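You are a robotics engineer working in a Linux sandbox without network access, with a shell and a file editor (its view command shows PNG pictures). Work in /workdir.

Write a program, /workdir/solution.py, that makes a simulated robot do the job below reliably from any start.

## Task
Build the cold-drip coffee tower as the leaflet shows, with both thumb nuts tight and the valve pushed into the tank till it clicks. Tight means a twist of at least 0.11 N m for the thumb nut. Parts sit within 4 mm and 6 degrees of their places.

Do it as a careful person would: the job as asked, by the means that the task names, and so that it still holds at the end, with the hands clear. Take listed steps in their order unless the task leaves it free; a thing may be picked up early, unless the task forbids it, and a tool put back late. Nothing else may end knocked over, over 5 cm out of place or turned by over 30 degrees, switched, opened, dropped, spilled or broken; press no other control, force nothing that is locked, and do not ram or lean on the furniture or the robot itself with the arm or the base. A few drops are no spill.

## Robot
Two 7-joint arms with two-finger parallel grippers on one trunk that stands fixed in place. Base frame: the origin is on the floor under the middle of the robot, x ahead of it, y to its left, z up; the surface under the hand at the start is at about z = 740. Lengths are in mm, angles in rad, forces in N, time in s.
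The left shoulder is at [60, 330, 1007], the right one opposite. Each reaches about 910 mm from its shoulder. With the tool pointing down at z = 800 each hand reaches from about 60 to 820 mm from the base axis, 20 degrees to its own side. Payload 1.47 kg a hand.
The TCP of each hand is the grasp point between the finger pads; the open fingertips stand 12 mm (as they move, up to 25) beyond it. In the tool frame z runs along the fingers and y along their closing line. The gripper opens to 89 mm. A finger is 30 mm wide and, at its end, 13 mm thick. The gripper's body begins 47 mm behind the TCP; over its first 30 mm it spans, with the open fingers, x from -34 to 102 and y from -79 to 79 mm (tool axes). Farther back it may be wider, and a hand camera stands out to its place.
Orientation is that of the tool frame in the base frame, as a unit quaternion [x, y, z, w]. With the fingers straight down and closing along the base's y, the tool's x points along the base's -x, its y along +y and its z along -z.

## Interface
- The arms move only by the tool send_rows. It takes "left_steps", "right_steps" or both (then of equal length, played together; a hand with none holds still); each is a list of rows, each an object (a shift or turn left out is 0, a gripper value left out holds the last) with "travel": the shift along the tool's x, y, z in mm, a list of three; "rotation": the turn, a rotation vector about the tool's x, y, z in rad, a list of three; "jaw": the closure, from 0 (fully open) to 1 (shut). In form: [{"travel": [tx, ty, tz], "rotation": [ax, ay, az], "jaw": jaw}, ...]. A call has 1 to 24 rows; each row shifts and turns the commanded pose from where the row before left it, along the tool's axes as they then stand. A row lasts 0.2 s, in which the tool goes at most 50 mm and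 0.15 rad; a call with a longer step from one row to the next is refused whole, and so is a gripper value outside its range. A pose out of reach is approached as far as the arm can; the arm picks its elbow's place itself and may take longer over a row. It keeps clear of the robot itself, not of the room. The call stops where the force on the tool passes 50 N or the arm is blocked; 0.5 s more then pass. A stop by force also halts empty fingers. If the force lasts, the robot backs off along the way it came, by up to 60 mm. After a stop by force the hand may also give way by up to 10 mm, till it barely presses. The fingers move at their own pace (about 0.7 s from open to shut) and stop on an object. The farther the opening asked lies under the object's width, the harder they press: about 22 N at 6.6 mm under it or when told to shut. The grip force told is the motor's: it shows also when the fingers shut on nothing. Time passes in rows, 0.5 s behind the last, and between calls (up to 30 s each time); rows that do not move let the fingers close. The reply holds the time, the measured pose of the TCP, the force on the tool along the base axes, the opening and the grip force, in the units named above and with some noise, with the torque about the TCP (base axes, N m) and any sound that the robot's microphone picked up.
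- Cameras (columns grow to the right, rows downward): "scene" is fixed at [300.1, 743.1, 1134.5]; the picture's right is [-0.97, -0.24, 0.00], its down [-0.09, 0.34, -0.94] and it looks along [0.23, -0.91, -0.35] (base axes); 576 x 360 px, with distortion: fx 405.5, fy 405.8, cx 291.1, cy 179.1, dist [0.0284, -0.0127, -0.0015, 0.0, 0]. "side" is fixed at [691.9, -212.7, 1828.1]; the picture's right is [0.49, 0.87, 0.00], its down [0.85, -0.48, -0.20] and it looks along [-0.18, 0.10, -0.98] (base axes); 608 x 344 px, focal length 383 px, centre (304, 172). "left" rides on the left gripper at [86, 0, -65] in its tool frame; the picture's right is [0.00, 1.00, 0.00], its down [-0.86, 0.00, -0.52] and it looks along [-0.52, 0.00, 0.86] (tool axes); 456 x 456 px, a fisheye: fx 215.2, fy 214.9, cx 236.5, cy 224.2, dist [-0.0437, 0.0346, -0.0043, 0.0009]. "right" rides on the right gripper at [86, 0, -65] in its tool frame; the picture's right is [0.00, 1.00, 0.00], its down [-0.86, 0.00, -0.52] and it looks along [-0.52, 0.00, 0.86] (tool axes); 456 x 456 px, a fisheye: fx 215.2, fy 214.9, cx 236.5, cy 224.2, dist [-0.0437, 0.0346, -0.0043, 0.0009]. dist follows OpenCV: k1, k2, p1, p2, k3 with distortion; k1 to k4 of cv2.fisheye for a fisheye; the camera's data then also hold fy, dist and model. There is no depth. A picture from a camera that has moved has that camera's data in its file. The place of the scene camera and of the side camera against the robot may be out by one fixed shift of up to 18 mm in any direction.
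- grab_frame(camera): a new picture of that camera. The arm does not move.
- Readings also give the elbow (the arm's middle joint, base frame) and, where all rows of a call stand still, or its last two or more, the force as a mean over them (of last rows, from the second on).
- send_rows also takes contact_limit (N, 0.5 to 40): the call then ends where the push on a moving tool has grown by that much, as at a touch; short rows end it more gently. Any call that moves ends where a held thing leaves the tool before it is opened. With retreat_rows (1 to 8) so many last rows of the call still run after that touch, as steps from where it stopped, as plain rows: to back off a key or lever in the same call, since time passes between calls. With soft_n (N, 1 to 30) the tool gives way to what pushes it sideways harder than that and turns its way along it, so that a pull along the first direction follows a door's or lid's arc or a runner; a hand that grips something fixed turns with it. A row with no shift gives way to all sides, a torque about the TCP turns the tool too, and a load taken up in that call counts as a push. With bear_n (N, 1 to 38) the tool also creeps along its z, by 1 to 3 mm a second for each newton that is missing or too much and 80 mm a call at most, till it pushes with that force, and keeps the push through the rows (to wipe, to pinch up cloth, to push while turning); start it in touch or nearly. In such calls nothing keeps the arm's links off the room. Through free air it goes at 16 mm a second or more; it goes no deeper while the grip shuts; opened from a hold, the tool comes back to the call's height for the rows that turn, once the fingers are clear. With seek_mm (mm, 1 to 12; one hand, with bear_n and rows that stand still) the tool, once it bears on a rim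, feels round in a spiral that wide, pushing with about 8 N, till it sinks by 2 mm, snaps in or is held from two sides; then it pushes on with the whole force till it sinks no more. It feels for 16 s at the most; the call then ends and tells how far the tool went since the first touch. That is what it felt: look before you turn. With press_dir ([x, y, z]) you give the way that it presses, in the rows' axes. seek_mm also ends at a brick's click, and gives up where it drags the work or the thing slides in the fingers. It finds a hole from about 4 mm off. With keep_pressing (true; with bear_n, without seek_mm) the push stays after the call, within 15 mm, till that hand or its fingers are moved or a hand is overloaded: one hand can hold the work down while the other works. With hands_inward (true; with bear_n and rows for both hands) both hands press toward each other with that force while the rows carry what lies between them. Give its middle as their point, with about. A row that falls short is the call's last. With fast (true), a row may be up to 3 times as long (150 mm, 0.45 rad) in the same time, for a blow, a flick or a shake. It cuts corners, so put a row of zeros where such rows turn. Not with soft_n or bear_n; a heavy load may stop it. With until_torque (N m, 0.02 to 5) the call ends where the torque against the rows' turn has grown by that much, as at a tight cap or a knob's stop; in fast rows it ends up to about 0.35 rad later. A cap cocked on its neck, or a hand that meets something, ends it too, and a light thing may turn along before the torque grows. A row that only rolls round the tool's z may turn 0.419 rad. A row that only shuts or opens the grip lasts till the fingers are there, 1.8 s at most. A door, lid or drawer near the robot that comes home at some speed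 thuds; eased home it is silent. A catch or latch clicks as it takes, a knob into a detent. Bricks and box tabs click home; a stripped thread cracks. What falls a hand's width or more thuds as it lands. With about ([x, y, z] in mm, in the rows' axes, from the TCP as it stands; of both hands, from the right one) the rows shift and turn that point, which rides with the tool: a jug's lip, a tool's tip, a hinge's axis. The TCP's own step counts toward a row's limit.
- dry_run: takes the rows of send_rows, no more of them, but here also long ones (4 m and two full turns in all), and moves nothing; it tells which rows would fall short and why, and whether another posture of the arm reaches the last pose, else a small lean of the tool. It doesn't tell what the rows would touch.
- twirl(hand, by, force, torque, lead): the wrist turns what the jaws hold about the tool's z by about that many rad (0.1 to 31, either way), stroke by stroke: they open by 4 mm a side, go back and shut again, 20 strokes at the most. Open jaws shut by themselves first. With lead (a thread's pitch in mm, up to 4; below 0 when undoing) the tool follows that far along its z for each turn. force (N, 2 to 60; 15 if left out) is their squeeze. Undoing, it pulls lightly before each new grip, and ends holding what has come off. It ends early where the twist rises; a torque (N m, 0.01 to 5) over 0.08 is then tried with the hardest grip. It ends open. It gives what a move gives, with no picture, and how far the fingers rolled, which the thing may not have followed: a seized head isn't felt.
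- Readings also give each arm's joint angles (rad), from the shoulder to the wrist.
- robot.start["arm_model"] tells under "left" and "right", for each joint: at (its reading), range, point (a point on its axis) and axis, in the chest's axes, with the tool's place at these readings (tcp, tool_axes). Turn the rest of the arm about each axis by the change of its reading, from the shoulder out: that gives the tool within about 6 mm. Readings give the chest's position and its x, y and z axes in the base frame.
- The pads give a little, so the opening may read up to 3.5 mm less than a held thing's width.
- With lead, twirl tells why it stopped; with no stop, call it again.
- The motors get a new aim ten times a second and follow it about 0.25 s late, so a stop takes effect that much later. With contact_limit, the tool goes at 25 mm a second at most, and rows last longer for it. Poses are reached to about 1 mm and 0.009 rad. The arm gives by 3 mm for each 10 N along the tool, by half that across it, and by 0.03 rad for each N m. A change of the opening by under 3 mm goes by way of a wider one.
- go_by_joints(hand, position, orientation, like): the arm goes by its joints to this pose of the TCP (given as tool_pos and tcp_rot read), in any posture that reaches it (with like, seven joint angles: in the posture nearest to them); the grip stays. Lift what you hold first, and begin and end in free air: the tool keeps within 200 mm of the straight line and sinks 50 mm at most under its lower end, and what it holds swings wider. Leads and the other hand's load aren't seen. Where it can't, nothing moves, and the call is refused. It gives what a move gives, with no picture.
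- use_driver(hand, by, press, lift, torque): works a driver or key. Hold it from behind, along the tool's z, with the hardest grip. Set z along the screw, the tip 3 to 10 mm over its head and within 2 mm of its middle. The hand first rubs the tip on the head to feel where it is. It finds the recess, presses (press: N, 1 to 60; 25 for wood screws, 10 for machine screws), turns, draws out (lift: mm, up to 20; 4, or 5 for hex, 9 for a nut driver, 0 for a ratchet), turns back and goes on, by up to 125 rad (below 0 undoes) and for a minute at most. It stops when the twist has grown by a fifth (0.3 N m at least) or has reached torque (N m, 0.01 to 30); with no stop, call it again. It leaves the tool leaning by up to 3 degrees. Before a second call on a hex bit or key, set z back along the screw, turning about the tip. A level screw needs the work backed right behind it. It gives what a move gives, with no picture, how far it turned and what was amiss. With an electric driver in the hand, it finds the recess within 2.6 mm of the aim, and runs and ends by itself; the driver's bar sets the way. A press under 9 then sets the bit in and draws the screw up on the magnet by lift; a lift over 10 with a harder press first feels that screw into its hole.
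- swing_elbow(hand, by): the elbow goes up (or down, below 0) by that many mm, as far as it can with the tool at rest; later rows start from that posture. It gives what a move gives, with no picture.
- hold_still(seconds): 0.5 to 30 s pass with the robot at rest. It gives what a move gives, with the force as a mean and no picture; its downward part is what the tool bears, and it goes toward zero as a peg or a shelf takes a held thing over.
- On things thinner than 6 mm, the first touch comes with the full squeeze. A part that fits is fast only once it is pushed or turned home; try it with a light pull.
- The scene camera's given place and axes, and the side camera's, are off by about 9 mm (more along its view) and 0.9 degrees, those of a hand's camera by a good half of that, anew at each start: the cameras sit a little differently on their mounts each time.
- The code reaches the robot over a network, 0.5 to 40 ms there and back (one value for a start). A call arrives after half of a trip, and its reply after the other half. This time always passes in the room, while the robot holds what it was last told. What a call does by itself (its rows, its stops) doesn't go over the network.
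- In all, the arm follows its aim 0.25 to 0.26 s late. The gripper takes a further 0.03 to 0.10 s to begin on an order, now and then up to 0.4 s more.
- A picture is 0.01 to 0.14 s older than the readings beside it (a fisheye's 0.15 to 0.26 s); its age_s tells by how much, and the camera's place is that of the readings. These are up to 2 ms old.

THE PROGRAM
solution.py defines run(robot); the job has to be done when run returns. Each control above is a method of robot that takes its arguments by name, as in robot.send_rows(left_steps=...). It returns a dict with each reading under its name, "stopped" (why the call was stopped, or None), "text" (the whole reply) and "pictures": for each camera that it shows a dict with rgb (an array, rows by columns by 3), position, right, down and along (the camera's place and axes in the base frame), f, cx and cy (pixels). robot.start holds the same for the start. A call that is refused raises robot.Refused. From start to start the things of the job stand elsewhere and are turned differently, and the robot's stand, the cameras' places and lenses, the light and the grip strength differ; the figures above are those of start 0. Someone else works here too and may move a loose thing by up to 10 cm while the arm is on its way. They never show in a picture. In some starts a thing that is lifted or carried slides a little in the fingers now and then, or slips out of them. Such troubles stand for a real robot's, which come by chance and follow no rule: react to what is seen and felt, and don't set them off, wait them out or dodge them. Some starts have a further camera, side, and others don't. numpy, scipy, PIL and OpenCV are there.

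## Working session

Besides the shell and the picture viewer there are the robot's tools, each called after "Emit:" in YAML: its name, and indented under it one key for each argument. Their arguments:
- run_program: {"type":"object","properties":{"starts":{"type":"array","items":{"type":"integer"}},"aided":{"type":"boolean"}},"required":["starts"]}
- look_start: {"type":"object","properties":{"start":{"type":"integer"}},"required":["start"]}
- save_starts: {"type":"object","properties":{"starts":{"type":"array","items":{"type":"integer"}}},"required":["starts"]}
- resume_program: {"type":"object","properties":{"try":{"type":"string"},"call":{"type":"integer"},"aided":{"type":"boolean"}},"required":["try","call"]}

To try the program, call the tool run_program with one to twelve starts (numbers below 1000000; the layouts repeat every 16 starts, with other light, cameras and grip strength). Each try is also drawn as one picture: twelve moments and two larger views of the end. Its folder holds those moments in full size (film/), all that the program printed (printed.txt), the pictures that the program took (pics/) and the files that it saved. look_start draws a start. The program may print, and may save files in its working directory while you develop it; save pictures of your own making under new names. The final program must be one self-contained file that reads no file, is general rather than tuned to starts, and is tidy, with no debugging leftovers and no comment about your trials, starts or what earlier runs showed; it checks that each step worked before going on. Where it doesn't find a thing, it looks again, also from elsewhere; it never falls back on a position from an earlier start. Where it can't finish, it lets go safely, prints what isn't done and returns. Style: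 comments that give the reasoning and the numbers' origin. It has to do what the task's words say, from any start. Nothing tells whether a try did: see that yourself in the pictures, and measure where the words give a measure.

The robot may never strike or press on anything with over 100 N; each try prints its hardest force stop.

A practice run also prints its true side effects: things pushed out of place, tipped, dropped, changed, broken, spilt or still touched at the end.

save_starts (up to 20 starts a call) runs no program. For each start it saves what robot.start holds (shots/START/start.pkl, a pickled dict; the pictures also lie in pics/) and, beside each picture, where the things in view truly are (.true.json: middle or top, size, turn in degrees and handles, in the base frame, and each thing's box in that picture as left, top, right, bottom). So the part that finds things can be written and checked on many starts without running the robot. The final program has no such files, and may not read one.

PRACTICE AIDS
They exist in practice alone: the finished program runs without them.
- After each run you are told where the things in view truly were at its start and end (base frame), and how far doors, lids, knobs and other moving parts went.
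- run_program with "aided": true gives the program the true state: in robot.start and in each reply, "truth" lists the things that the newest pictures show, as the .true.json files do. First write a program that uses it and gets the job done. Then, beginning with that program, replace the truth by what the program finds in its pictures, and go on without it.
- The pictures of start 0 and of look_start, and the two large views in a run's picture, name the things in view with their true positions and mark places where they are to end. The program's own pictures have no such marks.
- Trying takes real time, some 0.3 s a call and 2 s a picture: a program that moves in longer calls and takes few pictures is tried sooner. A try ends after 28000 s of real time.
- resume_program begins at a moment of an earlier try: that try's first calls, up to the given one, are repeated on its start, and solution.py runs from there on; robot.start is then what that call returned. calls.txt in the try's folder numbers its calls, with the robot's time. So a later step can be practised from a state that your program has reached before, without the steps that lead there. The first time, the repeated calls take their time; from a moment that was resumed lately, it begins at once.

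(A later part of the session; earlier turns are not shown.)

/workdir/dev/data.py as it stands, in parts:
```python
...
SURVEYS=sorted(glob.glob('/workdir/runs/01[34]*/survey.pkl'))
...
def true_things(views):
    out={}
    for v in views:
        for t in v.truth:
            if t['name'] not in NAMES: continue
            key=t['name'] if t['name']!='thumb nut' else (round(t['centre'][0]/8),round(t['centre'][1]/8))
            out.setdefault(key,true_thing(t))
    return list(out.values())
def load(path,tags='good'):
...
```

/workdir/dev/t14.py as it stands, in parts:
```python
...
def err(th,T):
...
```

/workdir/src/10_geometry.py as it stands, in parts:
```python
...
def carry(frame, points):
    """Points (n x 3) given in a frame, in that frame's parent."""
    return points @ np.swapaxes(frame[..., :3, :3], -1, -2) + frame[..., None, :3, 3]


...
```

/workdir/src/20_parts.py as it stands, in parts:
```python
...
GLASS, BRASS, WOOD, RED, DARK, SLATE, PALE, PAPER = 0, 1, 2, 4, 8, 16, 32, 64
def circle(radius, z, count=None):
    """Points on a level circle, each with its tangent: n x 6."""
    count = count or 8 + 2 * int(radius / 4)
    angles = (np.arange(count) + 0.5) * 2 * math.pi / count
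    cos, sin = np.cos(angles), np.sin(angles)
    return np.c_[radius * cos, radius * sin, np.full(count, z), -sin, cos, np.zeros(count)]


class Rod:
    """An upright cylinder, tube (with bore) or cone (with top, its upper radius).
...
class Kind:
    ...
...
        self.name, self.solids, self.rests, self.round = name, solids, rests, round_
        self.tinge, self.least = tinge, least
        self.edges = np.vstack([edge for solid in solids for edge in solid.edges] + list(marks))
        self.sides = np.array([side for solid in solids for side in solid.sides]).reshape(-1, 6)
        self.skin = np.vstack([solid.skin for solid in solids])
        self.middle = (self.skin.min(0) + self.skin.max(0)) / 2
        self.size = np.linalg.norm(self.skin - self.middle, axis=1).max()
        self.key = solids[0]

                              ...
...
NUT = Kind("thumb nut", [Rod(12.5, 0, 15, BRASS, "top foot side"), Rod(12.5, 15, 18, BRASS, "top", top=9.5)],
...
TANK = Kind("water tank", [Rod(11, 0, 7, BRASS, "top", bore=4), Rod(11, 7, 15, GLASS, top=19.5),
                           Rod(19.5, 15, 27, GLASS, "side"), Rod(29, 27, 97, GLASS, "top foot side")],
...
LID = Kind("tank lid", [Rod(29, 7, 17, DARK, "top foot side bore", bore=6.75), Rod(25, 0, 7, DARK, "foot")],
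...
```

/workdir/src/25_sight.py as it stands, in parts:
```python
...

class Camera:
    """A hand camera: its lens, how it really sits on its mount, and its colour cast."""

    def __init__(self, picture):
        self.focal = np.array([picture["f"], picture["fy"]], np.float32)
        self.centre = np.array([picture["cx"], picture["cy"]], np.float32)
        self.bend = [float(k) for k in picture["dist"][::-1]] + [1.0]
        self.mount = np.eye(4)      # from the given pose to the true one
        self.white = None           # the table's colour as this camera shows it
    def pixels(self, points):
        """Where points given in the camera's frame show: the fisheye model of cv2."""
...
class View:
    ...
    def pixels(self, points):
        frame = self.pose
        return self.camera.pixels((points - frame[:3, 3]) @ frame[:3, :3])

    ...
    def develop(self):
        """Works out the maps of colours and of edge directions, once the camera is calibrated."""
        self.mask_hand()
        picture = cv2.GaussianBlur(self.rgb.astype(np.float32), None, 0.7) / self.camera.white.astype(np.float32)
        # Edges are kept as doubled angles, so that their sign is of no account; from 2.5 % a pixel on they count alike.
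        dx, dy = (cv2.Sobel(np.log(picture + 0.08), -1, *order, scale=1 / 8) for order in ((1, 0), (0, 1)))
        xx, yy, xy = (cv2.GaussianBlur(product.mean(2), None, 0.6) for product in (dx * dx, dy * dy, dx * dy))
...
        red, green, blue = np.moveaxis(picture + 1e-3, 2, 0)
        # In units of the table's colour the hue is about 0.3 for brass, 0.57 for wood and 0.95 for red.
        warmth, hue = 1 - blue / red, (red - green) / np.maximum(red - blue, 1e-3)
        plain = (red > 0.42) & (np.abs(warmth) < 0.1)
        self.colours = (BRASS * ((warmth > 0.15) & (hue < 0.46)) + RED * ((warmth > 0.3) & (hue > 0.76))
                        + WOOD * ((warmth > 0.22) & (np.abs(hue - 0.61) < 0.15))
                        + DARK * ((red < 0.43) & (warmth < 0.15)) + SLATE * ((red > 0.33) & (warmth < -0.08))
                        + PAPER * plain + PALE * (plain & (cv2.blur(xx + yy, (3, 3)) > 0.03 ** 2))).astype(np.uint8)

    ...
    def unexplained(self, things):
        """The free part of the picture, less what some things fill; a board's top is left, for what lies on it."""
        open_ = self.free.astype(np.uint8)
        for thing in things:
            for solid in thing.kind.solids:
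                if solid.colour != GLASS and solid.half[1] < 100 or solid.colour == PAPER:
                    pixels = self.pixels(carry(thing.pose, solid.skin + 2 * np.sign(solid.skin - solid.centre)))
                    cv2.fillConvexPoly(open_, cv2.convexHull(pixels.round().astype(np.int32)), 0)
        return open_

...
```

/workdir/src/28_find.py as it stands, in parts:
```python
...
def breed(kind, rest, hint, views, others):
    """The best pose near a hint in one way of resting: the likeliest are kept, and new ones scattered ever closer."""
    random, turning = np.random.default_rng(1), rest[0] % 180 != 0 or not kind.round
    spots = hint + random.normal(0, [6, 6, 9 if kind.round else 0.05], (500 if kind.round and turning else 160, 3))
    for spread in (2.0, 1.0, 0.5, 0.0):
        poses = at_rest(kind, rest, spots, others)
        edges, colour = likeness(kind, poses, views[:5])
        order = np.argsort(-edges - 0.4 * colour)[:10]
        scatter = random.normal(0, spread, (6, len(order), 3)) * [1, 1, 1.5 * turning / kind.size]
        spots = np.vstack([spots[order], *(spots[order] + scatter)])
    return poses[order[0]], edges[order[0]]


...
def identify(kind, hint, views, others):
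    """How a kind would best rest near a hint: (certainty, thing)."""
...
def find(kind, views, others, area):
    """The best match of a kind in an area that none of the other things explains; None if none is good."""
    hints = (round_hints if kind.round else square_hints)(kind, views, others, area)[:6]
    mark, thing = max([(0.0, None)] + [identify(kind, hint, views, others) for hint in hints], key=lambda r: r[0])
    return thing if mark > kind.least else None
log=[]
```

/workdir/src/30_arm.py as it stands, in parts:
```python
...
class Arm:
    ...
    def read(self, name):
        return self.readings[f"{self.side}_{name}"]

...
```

View /workdir/view/t15.png

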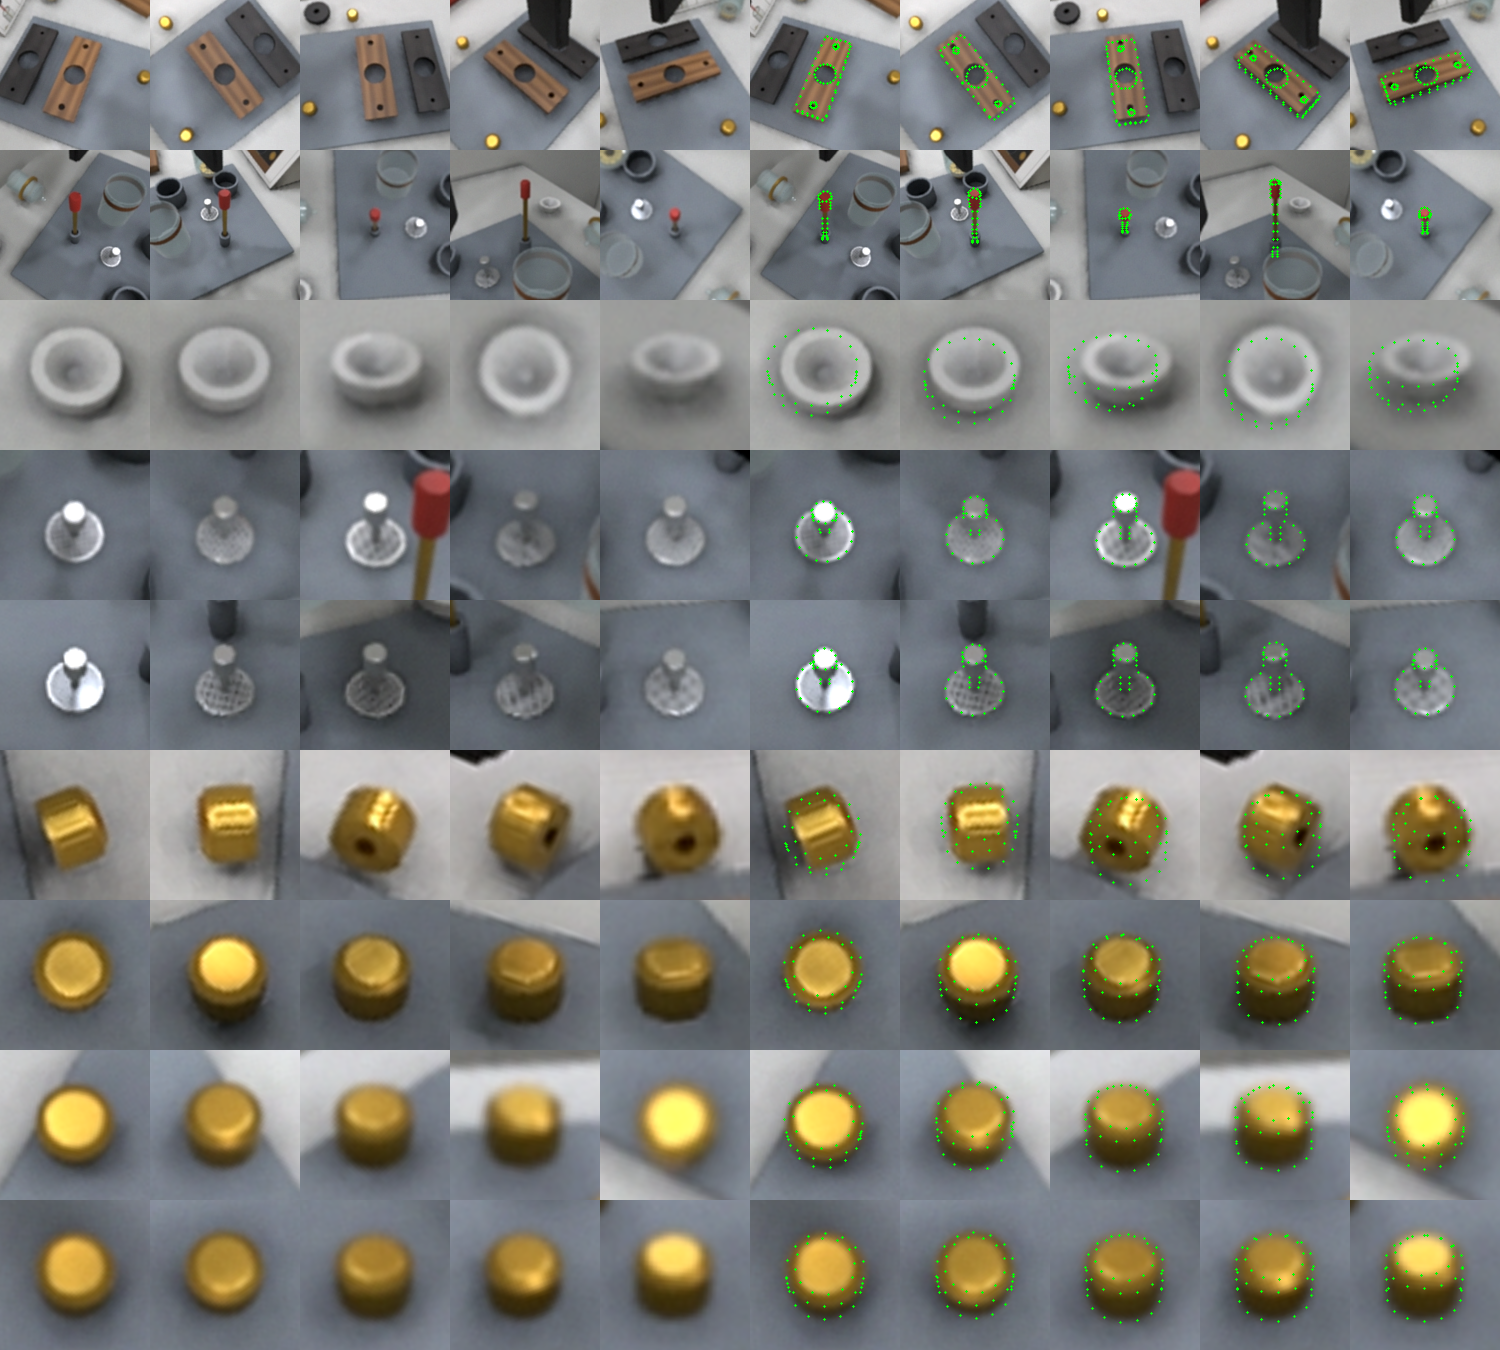

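```bash
cd /workdir; python - <<'E'
s=open('/workdir/src/25_sight.py').read()
s=s.replace('''        self.grain = (127 * np.dstack([yy - xx, -2 * xy]) / (xx + yy + 0.025 ** 2)[..., None]).astype(np.int8)''','''        norm = (1 - MIX) * (xx + yy) + MIX * cv2.dilate(xx + yy, np.ones((5, 5))) + EPS ** 2
        self.grain = (127 * np.dstack([yy - xx, -2 * xy]) / norm[..., None]).astype(np.int8)''')
s=s.replace('''PALE * (plain & (cv2.blur(xx + yy, (3, 3)) > 0.03 ** 2))''','''PALE * (busy & (red > 0.35) & (warmth < 0.1))''')
s=s.replace('''        plain = (red > 0.42) & (np.abs(warmth) < 0.1)
''','''        plain, busy = (red > 0.42) & (np.abs(warmth) < 0.1), cv2.blur(xx + yy, (3, 3)) > 0.03 ** 2
''')
s=s.replace('''                    cv2.fillConvexPoly(open_, cv2.convexHull(pixels.round().astype(np.int32)), 0)
''','''                    hull = cv2.convexHull(pixels.round().astype(np.int32))
                    cv2.polylines(cv2.fillConvexPoly(open_, hull, 0), [hull], True, 0, 3)
                elif solid.colour == SLATE:
                    corners = solid.centre + solid.half * [[-1, -1, 1], [1, -1, 1], [1, 1, 1], [-1, 1, 1]]
                    rim = np.linspace(corners, np.roll(corners, -1, 0), 8).swapaxes(0, 1).reshape(-1, 3)
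                    cv2.polylines(open_, [self.pixels(carry(thing.pose, rim)).round().astype(np.int32)], True, 0, 7)
''').replace("solid.skin + 2 * np.sign(solid.skin - solid.centre)","solid.skin")
s=s.replace("class Camera:","MIX,EPS=float(__import__('os').environ.get('MIX',.5)),float(__import__('os').environ.get('EPS',.02))\nclass Camera:",1)
open('/workdir/src/25_sight.py','w').write(s)
s=open('/workdir/src/28_find.py').read()
s=s.replace("order = np.argsort(-edges - 0.4 * colour)[:10]","order = np.argsort(-edges - 0.15 * np.minimum(colour / kind.tinge, 1.0 if kind.round else 2.0))[:10]")
s=s.replace('''    spots = hint + random.normal(0, [6, 6, 9 if kind.round else 0.05], (500 if kind.round and turning else 160, 3))
    for spread in (2.0, 1.0, 0.5, 0.0):''','''    spots = hint + random.normal(0, [6, 6, 9] if kind.round else [11, 11, 0.04], (500 if turning else 200, 3))
    for spread in (2.5, 1.2, 0.6, 0.0):''')
s=s.replace("area)[:6]","area)[:8]")
open('/workdir/src/28_find.py','w').write(s)
s=open('/workdir/src/20_parts.py').read()
s=s.replace('''Rod(16, 0, 7, PALE, "foot")],
                rests''','''Rod(16, 0, 7, PALE, "foot")],
                marks=[circle(16, 17)], rests''')
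open('/workdir/src/20_parts.py','w').write(s)
E
cat > dev/t16.py <<'E'
exec(open('/workdir/dev/t14.py').read().split("if __name__")[0])
from collections import defaultdict
R=defaultdict(list)
for i,f in enumerate(SURVEYS[:12]):
    cams,views=load(f); T=true_things(views); known=[t for t in T if not t.kind.round]
    if i==4: views=views[:18]
    for t in T:
        if t.kind in (NUT,SPREADER,LID,TANK):
            log.clear(); identify(t.kind,np.r_[np.array(t.t['centre'][:2])+[2,-2],0],views,known)
            ok=[m for m,x in log[1:] if err(x,T)[0]<2.5 and abs(err(x,T)[1])<8]; bad=[m for m,x in log[1:] if not(err(x,T)[0]<2.5 and abs(err(x,T)[1])<8)]
            R[t.kind.name].append((max(ok+[0]),max(bad+[0]),i))
for k,x in R.items(): x=np.array(x); r=x[:,1]/(x[:,0]+1e-3); o=np.argsort(-r)[:3]; print(k,'true min %.2f med %.2f'%(x[:,0].min(),np.median(x[:,0])),'worst',r[o],x[o,2],end=' | ')
print()
E
export OMP_NUM_THREADS=1 OPENBLAS_NUM_THREADS=1; MIX=0 python dev/t16.py >/tmp/a & MIX=0.5 python dev/t16.py >/tmp/b; wait;  MIX=1 python dev/t16.py >/tmp/c & MIX=1 EPS=0.012 python dev/t16.py >/tmp/d; wait; cat /tmp/a /tmp/b /tmp/c /tmp/d
```

```text
drip spreader true min 0.44 med 0.47 worst [0.92 0.87 0.87] [ 3. 10.  1.] | water tank true min 0.31 med 0.39 worst [0.82 0.68 0.65] [ 1. 10. 11.] | tank lid true min 0.49 med 0.53 worst [0.95 0.94 0.93] [ 9.  3. 11.] | thumb nut true min 0.00 med 0.52 worst [432.95 381.76 345.71] [5. 8. 3.] | 
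drip spreader true min 0.00 med 0.43 worst [448.62 355.7    0.91] [8. 1. 7.] | water tank true min 0.29 med 0.37 worst [0.7  0.66 0.64] [ 1.  4. 11.] | tank lid true min 0.43 med 0.47 worst [0.9  0.89 0.88] [9. 0. 3.] | thumb nut true min 0.00 med 0.48 worst [343.18   1.11   0.94] [8. 3. 5.] | 
drip spreader true min 0.00 med 0.42 worst [438.59   0.87   0.83] [8. 2. 1.] | water tank true min 0.32 med 0.36 worst [0.71 0.   0.  ] [4. 0. 2.] | tank lid true min 0.42 med 0.46 worst [0.91 0.91 0.81] [0. 3. 9.] | thumb nut true min 0.28 med 0.46 worst [1.01 0.88 0.86] [3. 5. 6.] | 
drip spreader true min 0.00 med 0.42 worst [438.83   0.89   0.83] [8. 2. 7.] | water tank true min 0.31 med 0.36 worst [0.71 0.66 0.  ] [1. 0. 2.] | tank lid true min 0.42 med 0.46 worst [0.91 0.9  0.8 ] [0. 3. 6.] | thumb nut true min 0.00 med 0.47 worst [364.7    0.97   0.9 ] [5. 3. 0.] | 
```

```bash
cd /workdir; ls; ls src dev runs; wc -l src/*.py; cat src/10_geometry.py src/20_parts.py
```

```text
dev
pics
runs
shots
solution.py
src
start0
view
dev:
__pycache__
ba.py
base.py
cam.py
collect.py
data.py
ev.sh
kin.py
lab.py
t1.py
t10.py
t11.py
t12.py
t13.py
t14.py
t15.py
t16.py
t2.py
t3.py
t4.py
t5.py
t6.py
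t7.py
t8.py
t9.py
truth.py

runs:
002_start0
003_start0
004_start0
005_start9
006_start9
007_start25
008_start25
009_start25
009_start41
009_start41.cal
010_start0
010_start3
010_start7
011_start16
011_start17
011_start18
011_start19
011_start20
011_start21
011_start22
011_start23
011_start24
011_start26
011_start27
011_start28
012_start29
012_start30
012_start31
012_start57
013_start16
013_start17
013_start18
013_start19
013_start20
013_start21
013_start22
013_start23
013_start24
013_start25
013_start26
013_start27

src:
10_geometry.py
20_parts.py
25_sight.py
27_fit.py
28_find.py
30_arm.py
40_world.py
   98 src/10_geometry.py
  207 src/20_parts.py
  190 src/25_sight.py
   63 src/27_fit.py
  169 src/28_find.py
  190 src/30_arm.py
  112 src/40_world.py
 1029 total
import itertools
import math

import cv2
import numpy as np
from scipy.optimize import least_squares
from scipy.sparse.csgraph import dijkstra
from scipy.spatial.transform import Rotation

UP = np.array([0.0, 0.0, 1.0])
TABLE = 740.0       # the height of the table top, as the robot's description gives it


class Trouble(Exception):
    """A step did not work out; the text says what was seen or felt."""


# ------------------------------------------------------------------ geometry
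# A pose is a 4 x 4 matrix in mm; most helpers also take stacks of them.

def unit(v):
    v = np.asarray(v, float)
    return v / (np.linalg.norm(v, axis=-1, keepdims=True) + 1e-12)


def pose(position=(0, 0, 0), turn=(0, 0, 0)):
    """The pose with this position and rotation vector."""
    position, turn = np.broadcast_arrays(np.asarray(position, float), np.asarray(turn, float))
    out = np.zeros(position.shape[:-1] + (4, 4))
    out[..., :3, :3] = Rotation.from_rotvec(turn.reshape(-1, 3).copy()).as_matrix().reshape(out[..., :3, :3].shape)
    out[..., :3, 3] = position
    out[..., 3, 3] = 1.0
    return out


def spin(angle):
    """A turn about z."""
    return pose(turn=np.multiply.outer(angle, UP))


def pitch(angle):
    """A turn about y."""
    return pose(turn=np.multiply.outer(angle, [0.0, 1.0, 0.0]))


def inverse(frame):
    return np.linalg.inv(frame)


def shifted(frame, by):
    """The pose moved by a vector of the base frame."""
    out = np.array(frame)
    out[..., :3, 3] += by
    return out


def carry(frame, points):
    """Points (n x 3) given in a frame, in that frame's parent."""
    return points @ np.swapaxes(frame[..., :3, :3], -1, -2) + frame[..., None, :3, 3]


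def turn_between(a, b):
    """The rotation vector, in base axes, that takes orientation a to b."""
    step = b[..., :3, :3] @ np.swapaxes(a[..., :3, :3], -1, -2)
    return Rotation.from_matrix(step.reshape(-1, 3, 3)).as_rotvec().reshape(step.shape[:-1])


def along_axis(position, axis):
    """The pose whose z is the axis, reached from upright by the shortest turn."""
    axis = unit(axis)
    about = np.cross(UP, axis) + [1e-9, 0, 0]
    return pose(position, unit(about) * np.arccos(np.clip(axis[..., 2:], -1, 1)))


def lean_of(frame):
    """The angle of a pose's z from the vertical, in degrees."""
    return math.degrees(math.acos(np.clip(frame[2, 2], -1, 1)))


def heading_of(frame):
    return math.atan2(frame[1, 0], frame[0, 0])


def apart(a, b):
    return float(np.linalg.norm(a[:3, 3] - b[:3, 3]))


def sweep(a, b):
    """About how far the hand's outermost point, 110 mm from the TCP, goes between two poses."""
    cosine = (np.sum(a[..., :3, :3] * b[..., :3, :3], (-1, -2)) - 1) / 2
    return np.linalg.norm((a - b)[..., :3, 3], axis=-1) + 110 * np.arccos(np.clip(cosine, -1, 1))


def steps_between(a, b, step):
    """Poses on the straight way from a to b, at most step mm and 0.12 rad apart; a is left out."""
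    shift, turn = (b - a)[:3, 3], a[:3, :3].T @ turn_between(a, b)
    count = max(1, math.ceil(np.linalg.norm(shift) / step), math.ceil(np.linalg.norm(turn) / 0.12))
    return [shifted(a @ pose(turn=turn * i / count), shift * i / count) for i in range(1, count + 1)]


# ------------------------------------------------------------------ shapes

# What a surface looks like; each is one bit in a picture's colour map. Glass has no colour.
GLASS, BRASS, WOOD, RED, DARK, SLATE, PALE, PAPER = 0, 1, 2, 4, 8, 16, 32, 64


def circle(radius, z, count=None):
    """Points on a level circle, each with its tangent: n x 6."""
    count = count or 8 + 2 * int(radius / 4)
    angles = (np.arange(count) + 0.5) * 2 * math.pi / count
    cos, sin = np.cos(angles), np.sin(angles)
    return np.c_[radius * cos, radius * sin, np.full(count, z), -sin, cos, np.zeros(count)]


class Rod:
    """An upright cylinder, tube (with bore) or cone (with top, its upper radius).

    shows names those of its edges that stand out in pictures: foot, side, top and bore.
    """

    def __init__(self, radius, low, high, colour, shows="", bore=0.0, top=None, x=0.0, y=0.0):
        top = radius if top is None else top
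        self.colour, self.bore, self.core = colour, bore, min(radius, top)
        self.centre = np.array([x, y, (low + high) / 2])
        self.half = np.array([max(radius, top)] * 2 + [(high - low) / 2])
        shift, slope = np.array([x, y, 0.0]), (top - radius) / (high - low)
        rings = {"foot": (radius, low), "top": (top, high), "bore": (bore, high)}
        self.edges = [circle(*rings[name]) + np.r_[shift, 0, 0, 0] for name in rings if name in shows]
        count = 2 + min(4, int((high - low) / 10))
        heights = low + (np.arange(count) + 0.5) / count * (high - low)
        self.sides = [(x, y, z, radius + slope * (z - low), slope, side)
                      for z in heights for side in (-1, 1) if "side" in shows]
        # Spots on the surface, each with its normal; faces under 5 mm wide blur into their neighbours.
        around = circle(1, 0, 10)[:, :3]
        spots = [np.c_[around * (radius + top) / 2 + self.centre, around]] * (high - low > 5)
        spots += [np.c_[around * (end + bore) / 2 + shift + z * UP, 0 * around + up * UP]
                  for end, z, up in ((top, high, 1), (radius, low, -1)) if end - bore > 3]
        self.spots = np.vstack(spots)
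        self.skin = shift + np.vstack([circle(radius + slope * (z - low), z, 12 if top > 8 else 4)[:, :3]
                                       for z in np.linspace(low, high, 2 + int((high - low) / 20))])

    def sideways(self, points):
        return np.hypot(points[..., 0], points[..., 1]) - self.half[0]

    def crossing(self, points, rays, enter, leave):
        """Whether rays meet the wall between two of their parameters."""
        x, y, dx, dy = points[..., 0], points[..., 1], rays[..., 0], rays[..., 1]
        nearest = np.clip(-(x * dx + y * dy) / (dx * dx + dy * dy), enter, leave)
        near, first, last = ((x + t * dx) ** 2 + (y + t * dy) ** 2 for t in (nearest, enter, leave))
        return (near < (self.core - 0.5) ** 2) & (np.maximum(first, last) > (self.bore + 0.5) ** 2)


class Slab:
    """A box; shows names the edges that stand out in pictures: foot and top.

    Where its edges are rounded off, the top ones show lower by bevel.
    """

    def __init__(self, length, width, low, high, colour, shows="", bevel=0.0, x=0.0, y=0.0):
        self.colour, self.sides = colour, []
        self.centre = np.array([x, y, (low + high) / 2])
        self.half = np.array([length, width, high - low]) / 2
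        counts = [2 + int(math.sqrt(size) / 1.6) for size in (length, width)]
        xs, ys = ((np.arange(n) + 0.5) / n * 2 - 1 for n in counts)
        rim = np.array([(u, side, 1, 1, 0, 0) for u in xs for side in (-1, 1)]
                       + [(side, v, 1, 0, 1, 0) for v in ys for side in (-1, 1)])
        self.edges = [rim * [length / 2, width / 2, z, 1, 1, 1] + [x, y, 0, 0, 0, 0]
                      for name, z in (("foot", low), ("top", high - bevel)) if name in shows]
        self.spots = np.array([(*self.centre + self.half * (u, v, 1), *UP) for u in xs for v in ys[[0, -1]]])
        self.skin = self.centre + self.half * np.array(
            [(u, v, w) for u in np.linspace(-1, 1, 9) for v in (-1, 0, 1) for w in (-1, 1)])

    def sideways(self, points):
        x, y = (np.abs(points[..., i]) - self.half[i] for i in (0, 1))
        return np.hypot(np.maximum(x, 0), np.maximum(y, 0)) + np.minimum(np.maximum(x, y), 0)

    def crossing(self, points, rays, enter, leave):
        for axis in (0, 1):
            enter, leave = clip_rays(points[..., axis], rays[..., axis], self.half[axis], enter, leave)
        return enter < leave


def clip_rays(start, rate, half, enter, leave):
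    """Narrows the rays' parameters to a layer; 0.5 mm of skin is spared, so a face doesn't hide itself."""
    middle, reach = -start / rate, float(half - 0.5) / np.abs(rate)
    return np.maximum(enter, middle - reach), np.minimum(leave, middle + reach)


class Kind:
    """A kind of thing, built of solids around its own z, with z = 0 at its foot.

    The first solid is the one that gives the thing away in pictures. leans lists the angles
    from upright, in degrees, at which it can lie at rest; marks are further edges on it.
    """

    def __init__(self, name, solids, rests=((0, 0),), marks=(), tinge=0.55, least=0.1, round_=True):
        self.name, self.solids, self.rests, self.round = name, solids, rests, round_
        self.tinge, self.least = tinge, least
        self.edges = np.vstack([edge for solid in solids for edge in solid.edges] + list(marks))
        self.sides = np.array([side for solid in solids for side in solid.sides]).reshape(-1, 6)
        self.skin = np.vstack([solid.skin for solid in solids])
        self.middle = (self.skin.min(0) + self.skin.max(0)) / 2
        self.size = np.linalg.norm(self.skin - self.middle, axis=1).max()
        self.key = solids[0]

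    def distance(self, points):
        """Signed distance of points, given in the thing's frame, from it."""
        best = np.inf
        for solid in self.solids:
            local = points - solid.centre
            side, end = solid.sideways(local), np.abs(local[..., 2]) - solid.half[2]
            outside = np.hypot(np.maximum(side, 0), np.maximum(end, 0))
            best = np.minimum(best, outside + np.minimum(np.maximum(side, end), 0))
        return best

    def hides(self, points, eye):
        """Whether the thing stands between points and an eye, all given in its frame."""
        points = points.astype(np.float32)
        rays, hidden = (eye + 1e-3 - points).astype(np.float32), np.zeros(points.shape[:-1], bool)
        for solid in self.solids:
            if solid.colour != GLASS:
                local = points - solid.centre.astype(np.float32)
                enter, leave = clip_rays(local[..., 2], rays[..., 2], solid.half[2], 0.0, 1.0)
                hidden |= (enter < leave) & solid.crossing(local, rays, enter, leave)
        return hidden

    def outline(self, eyes):
        """Edge points and their tangents (n x k x 6) as eyes (n x 1 x 3) in the thing's frame see them."""
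        x, y, z, radius, slope, side = self.sides.T
        dx, dy = eyes[..., 0] - x, eyes[..., 1] - y
        # A cone's side turns out of sight where its normal is square to the line of sight.
        cosine = (radius + slope * (eyes[..., 2] - z)) / np.hypot(dx, dy)
        angle = np.arctan2(dy, dx) + side * np.arccos(np.clip(cosine, -1, 1))
        cos, sin = np.cos(angle), np.sin(angle)
        sides = np.stack([x + radius * cos, y + radius * sin, z + 0 * cos, slope * cos, slope * sin, 1 + 0 * cos], -1)
        fixed = np.broadcast_to(self.edges, (len(eyes),) + self.edges.shape)
        return np.hstack([fixed, sides]), np.hstack([np.ones(fixed.shape[:2], bool), np.abs(cosine) < 0.9])

    def balls(self, frame):
        return np.c_[carry(frame, self.skin), np.zeros(len(self.skin))]


class Thing:
    """A thing of some kind, at the pose where it was last seen."""

    def __init__(self, kind, frame):
        self.kind, self.pose = kind, frame

    @property
    def middle(self):
        return self.pose[:3, :3] @ self.kind.middle + self.pose[:3, 3]


# ------------------------------------------------------------------ the things
# All sizes are in mm, measured on the parts in close pictures.

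POSTS = (-66.0, 66.0)       # the stand's two rods, along its x


def leaning(*angles):
    return [(angle, 0) for angle in angles]


def shelf(name, colour, hole):
    holes = [circle(20.5, 11)] + [circle(hole, 11) + [x, 0, 0, 0, 0, 0] for x in POSTS]
    return Kind(name, [Slab(168, 58, 0, 11, colour, "top foot")], rests=((0, 20), (0, 8), (0, 0)), marks=holes, round_=False)


def board(name, fittings):
    return Kind(name, [Slab(320, 240, 0, 8, SLATE, "top", bevel=1.3)] + fittings, round_=False)


STAND = Kind("stand", [Slab(174.2, 109.2, 0, 22, WOOD, "top foot", bevel=0.8),
                       Rod(34, 22, 28, BRASS, "top bore", bore=30)]
             + [Rod(radius, low, high, BRASS, "side", x=x) for x in POSTS
                for radius, low, high in ((7.25, 22, 135), (4.75, 135, 225), (2.5, 225, 248))],
             round_=False)
OAK_SHELF, BLACK_SHELF = shelf("oak shelf", WOOD, 5.75), shelf("black shelf", DARK, 3.75)
CARAFE = Kind("carafe", [Rod(28.3, 59, 69, WOOD, "top foot", bore=28), Rod(28, 0, 75, GLASS, "top foot side")],
              rests=leaning(0, 90))
CHAMBER = Kind("grounds chamber", [Rod(26, 36, 40, BRASS, "top foot bore", bore=19.5), Rod(3.3, 0, 9, GLASS),
                                   Rod(3.3, 9, 18, GLASS, top=19.5), Rod(19.5, 18, 70, GLASS, "top side")],
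               rests=leaning(0, 72, 102))
FILTER = Kind("filter disc", [Rod(16, 0, 4, PALE, "top"), Rod(2.5, 4, 25, PALE, "side"),
                              Rod(5.8, 25, 38, PALE, "top side")], rests=leaning(0, 106))
SPREADER = Kind("drip spreader", [Rod(21, 7, 17, PALE, "top foot side"), Rod(16, 0, 7, PALE, "foot")],
                marks=[circle(16, 17)], rests=leaning(0, 180))
NUT = Kind("thumb nut", [Rod(12.5, 0, 15, BRASS, "top foot side"), Rod(12.5, 15, 18, BRASS, "top", top=9.5)],
           marks=[circle(2.8, 0)], rests=leaning(0, 90))
TANK = Kind("water tank", [Rod(11, 0, 7, BRASS, "top", bore=4), Rod(11, 7, 15, GLASS, top=19.5),
                           Rod(19.5, 15, 27, GLASS, "side"), Rod(29, 27, 97, GLASS, "top foot side")],
            rests=leaning(0, 51, 90), tinge=0.15)
VALVE = Kind("drip valve", [Rod(5.8, 100, 123, RED, "top side"), Rod(2.9, 14, 100, BRASS, "side"),
                            Rod(4, 0, 14, DARK, "side")], rests=leaning(0, 89))
LID = Kind("tank lid", [Rod(29, 7, 17, DARK, "top foot side bore", bore=6.75), Rod(25, 0, 7, DARK, "foot")],
           rests=leaning(0, 180))
SHELF_BOARD = board("shelf board", [Slab(50, 10, 8, 20, SLATE, x=x, y=y) for x in (15, 110) for y in (-42, 42)])
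GLASS_BOARD = board("glassware board", [Rod(8.5, 8, 44, SLATE, "top side", x=60, y=-60),
                                        Rod(25, 8, 36, SLATE, "top bore", bore=20, x=110, y=48),
                                        Rod(25, 8, 44, SLATE, "top bore", bore=20, x=2, y=63)])
# The leaflet's frame lies in the sheet, at its lower edge; the dark picture "from above" gives it away.
LEAFLET = Kind("leaflet", [Slab(107.5, 68, -2, 1, DARK | WOOD, "top", x=120.5, y=49),
                           Slab(420, 306, -6, 0, PAPER, "top", y=153)], rests=((60, -3),), round_=False)
TRAY = Kind("scrap tray", [Slab(170, 140, 0, 30, RED, "top")], round_=False)
PLATFORMS = SHELF_BOARD, GLASS_BOARD, STAND
```

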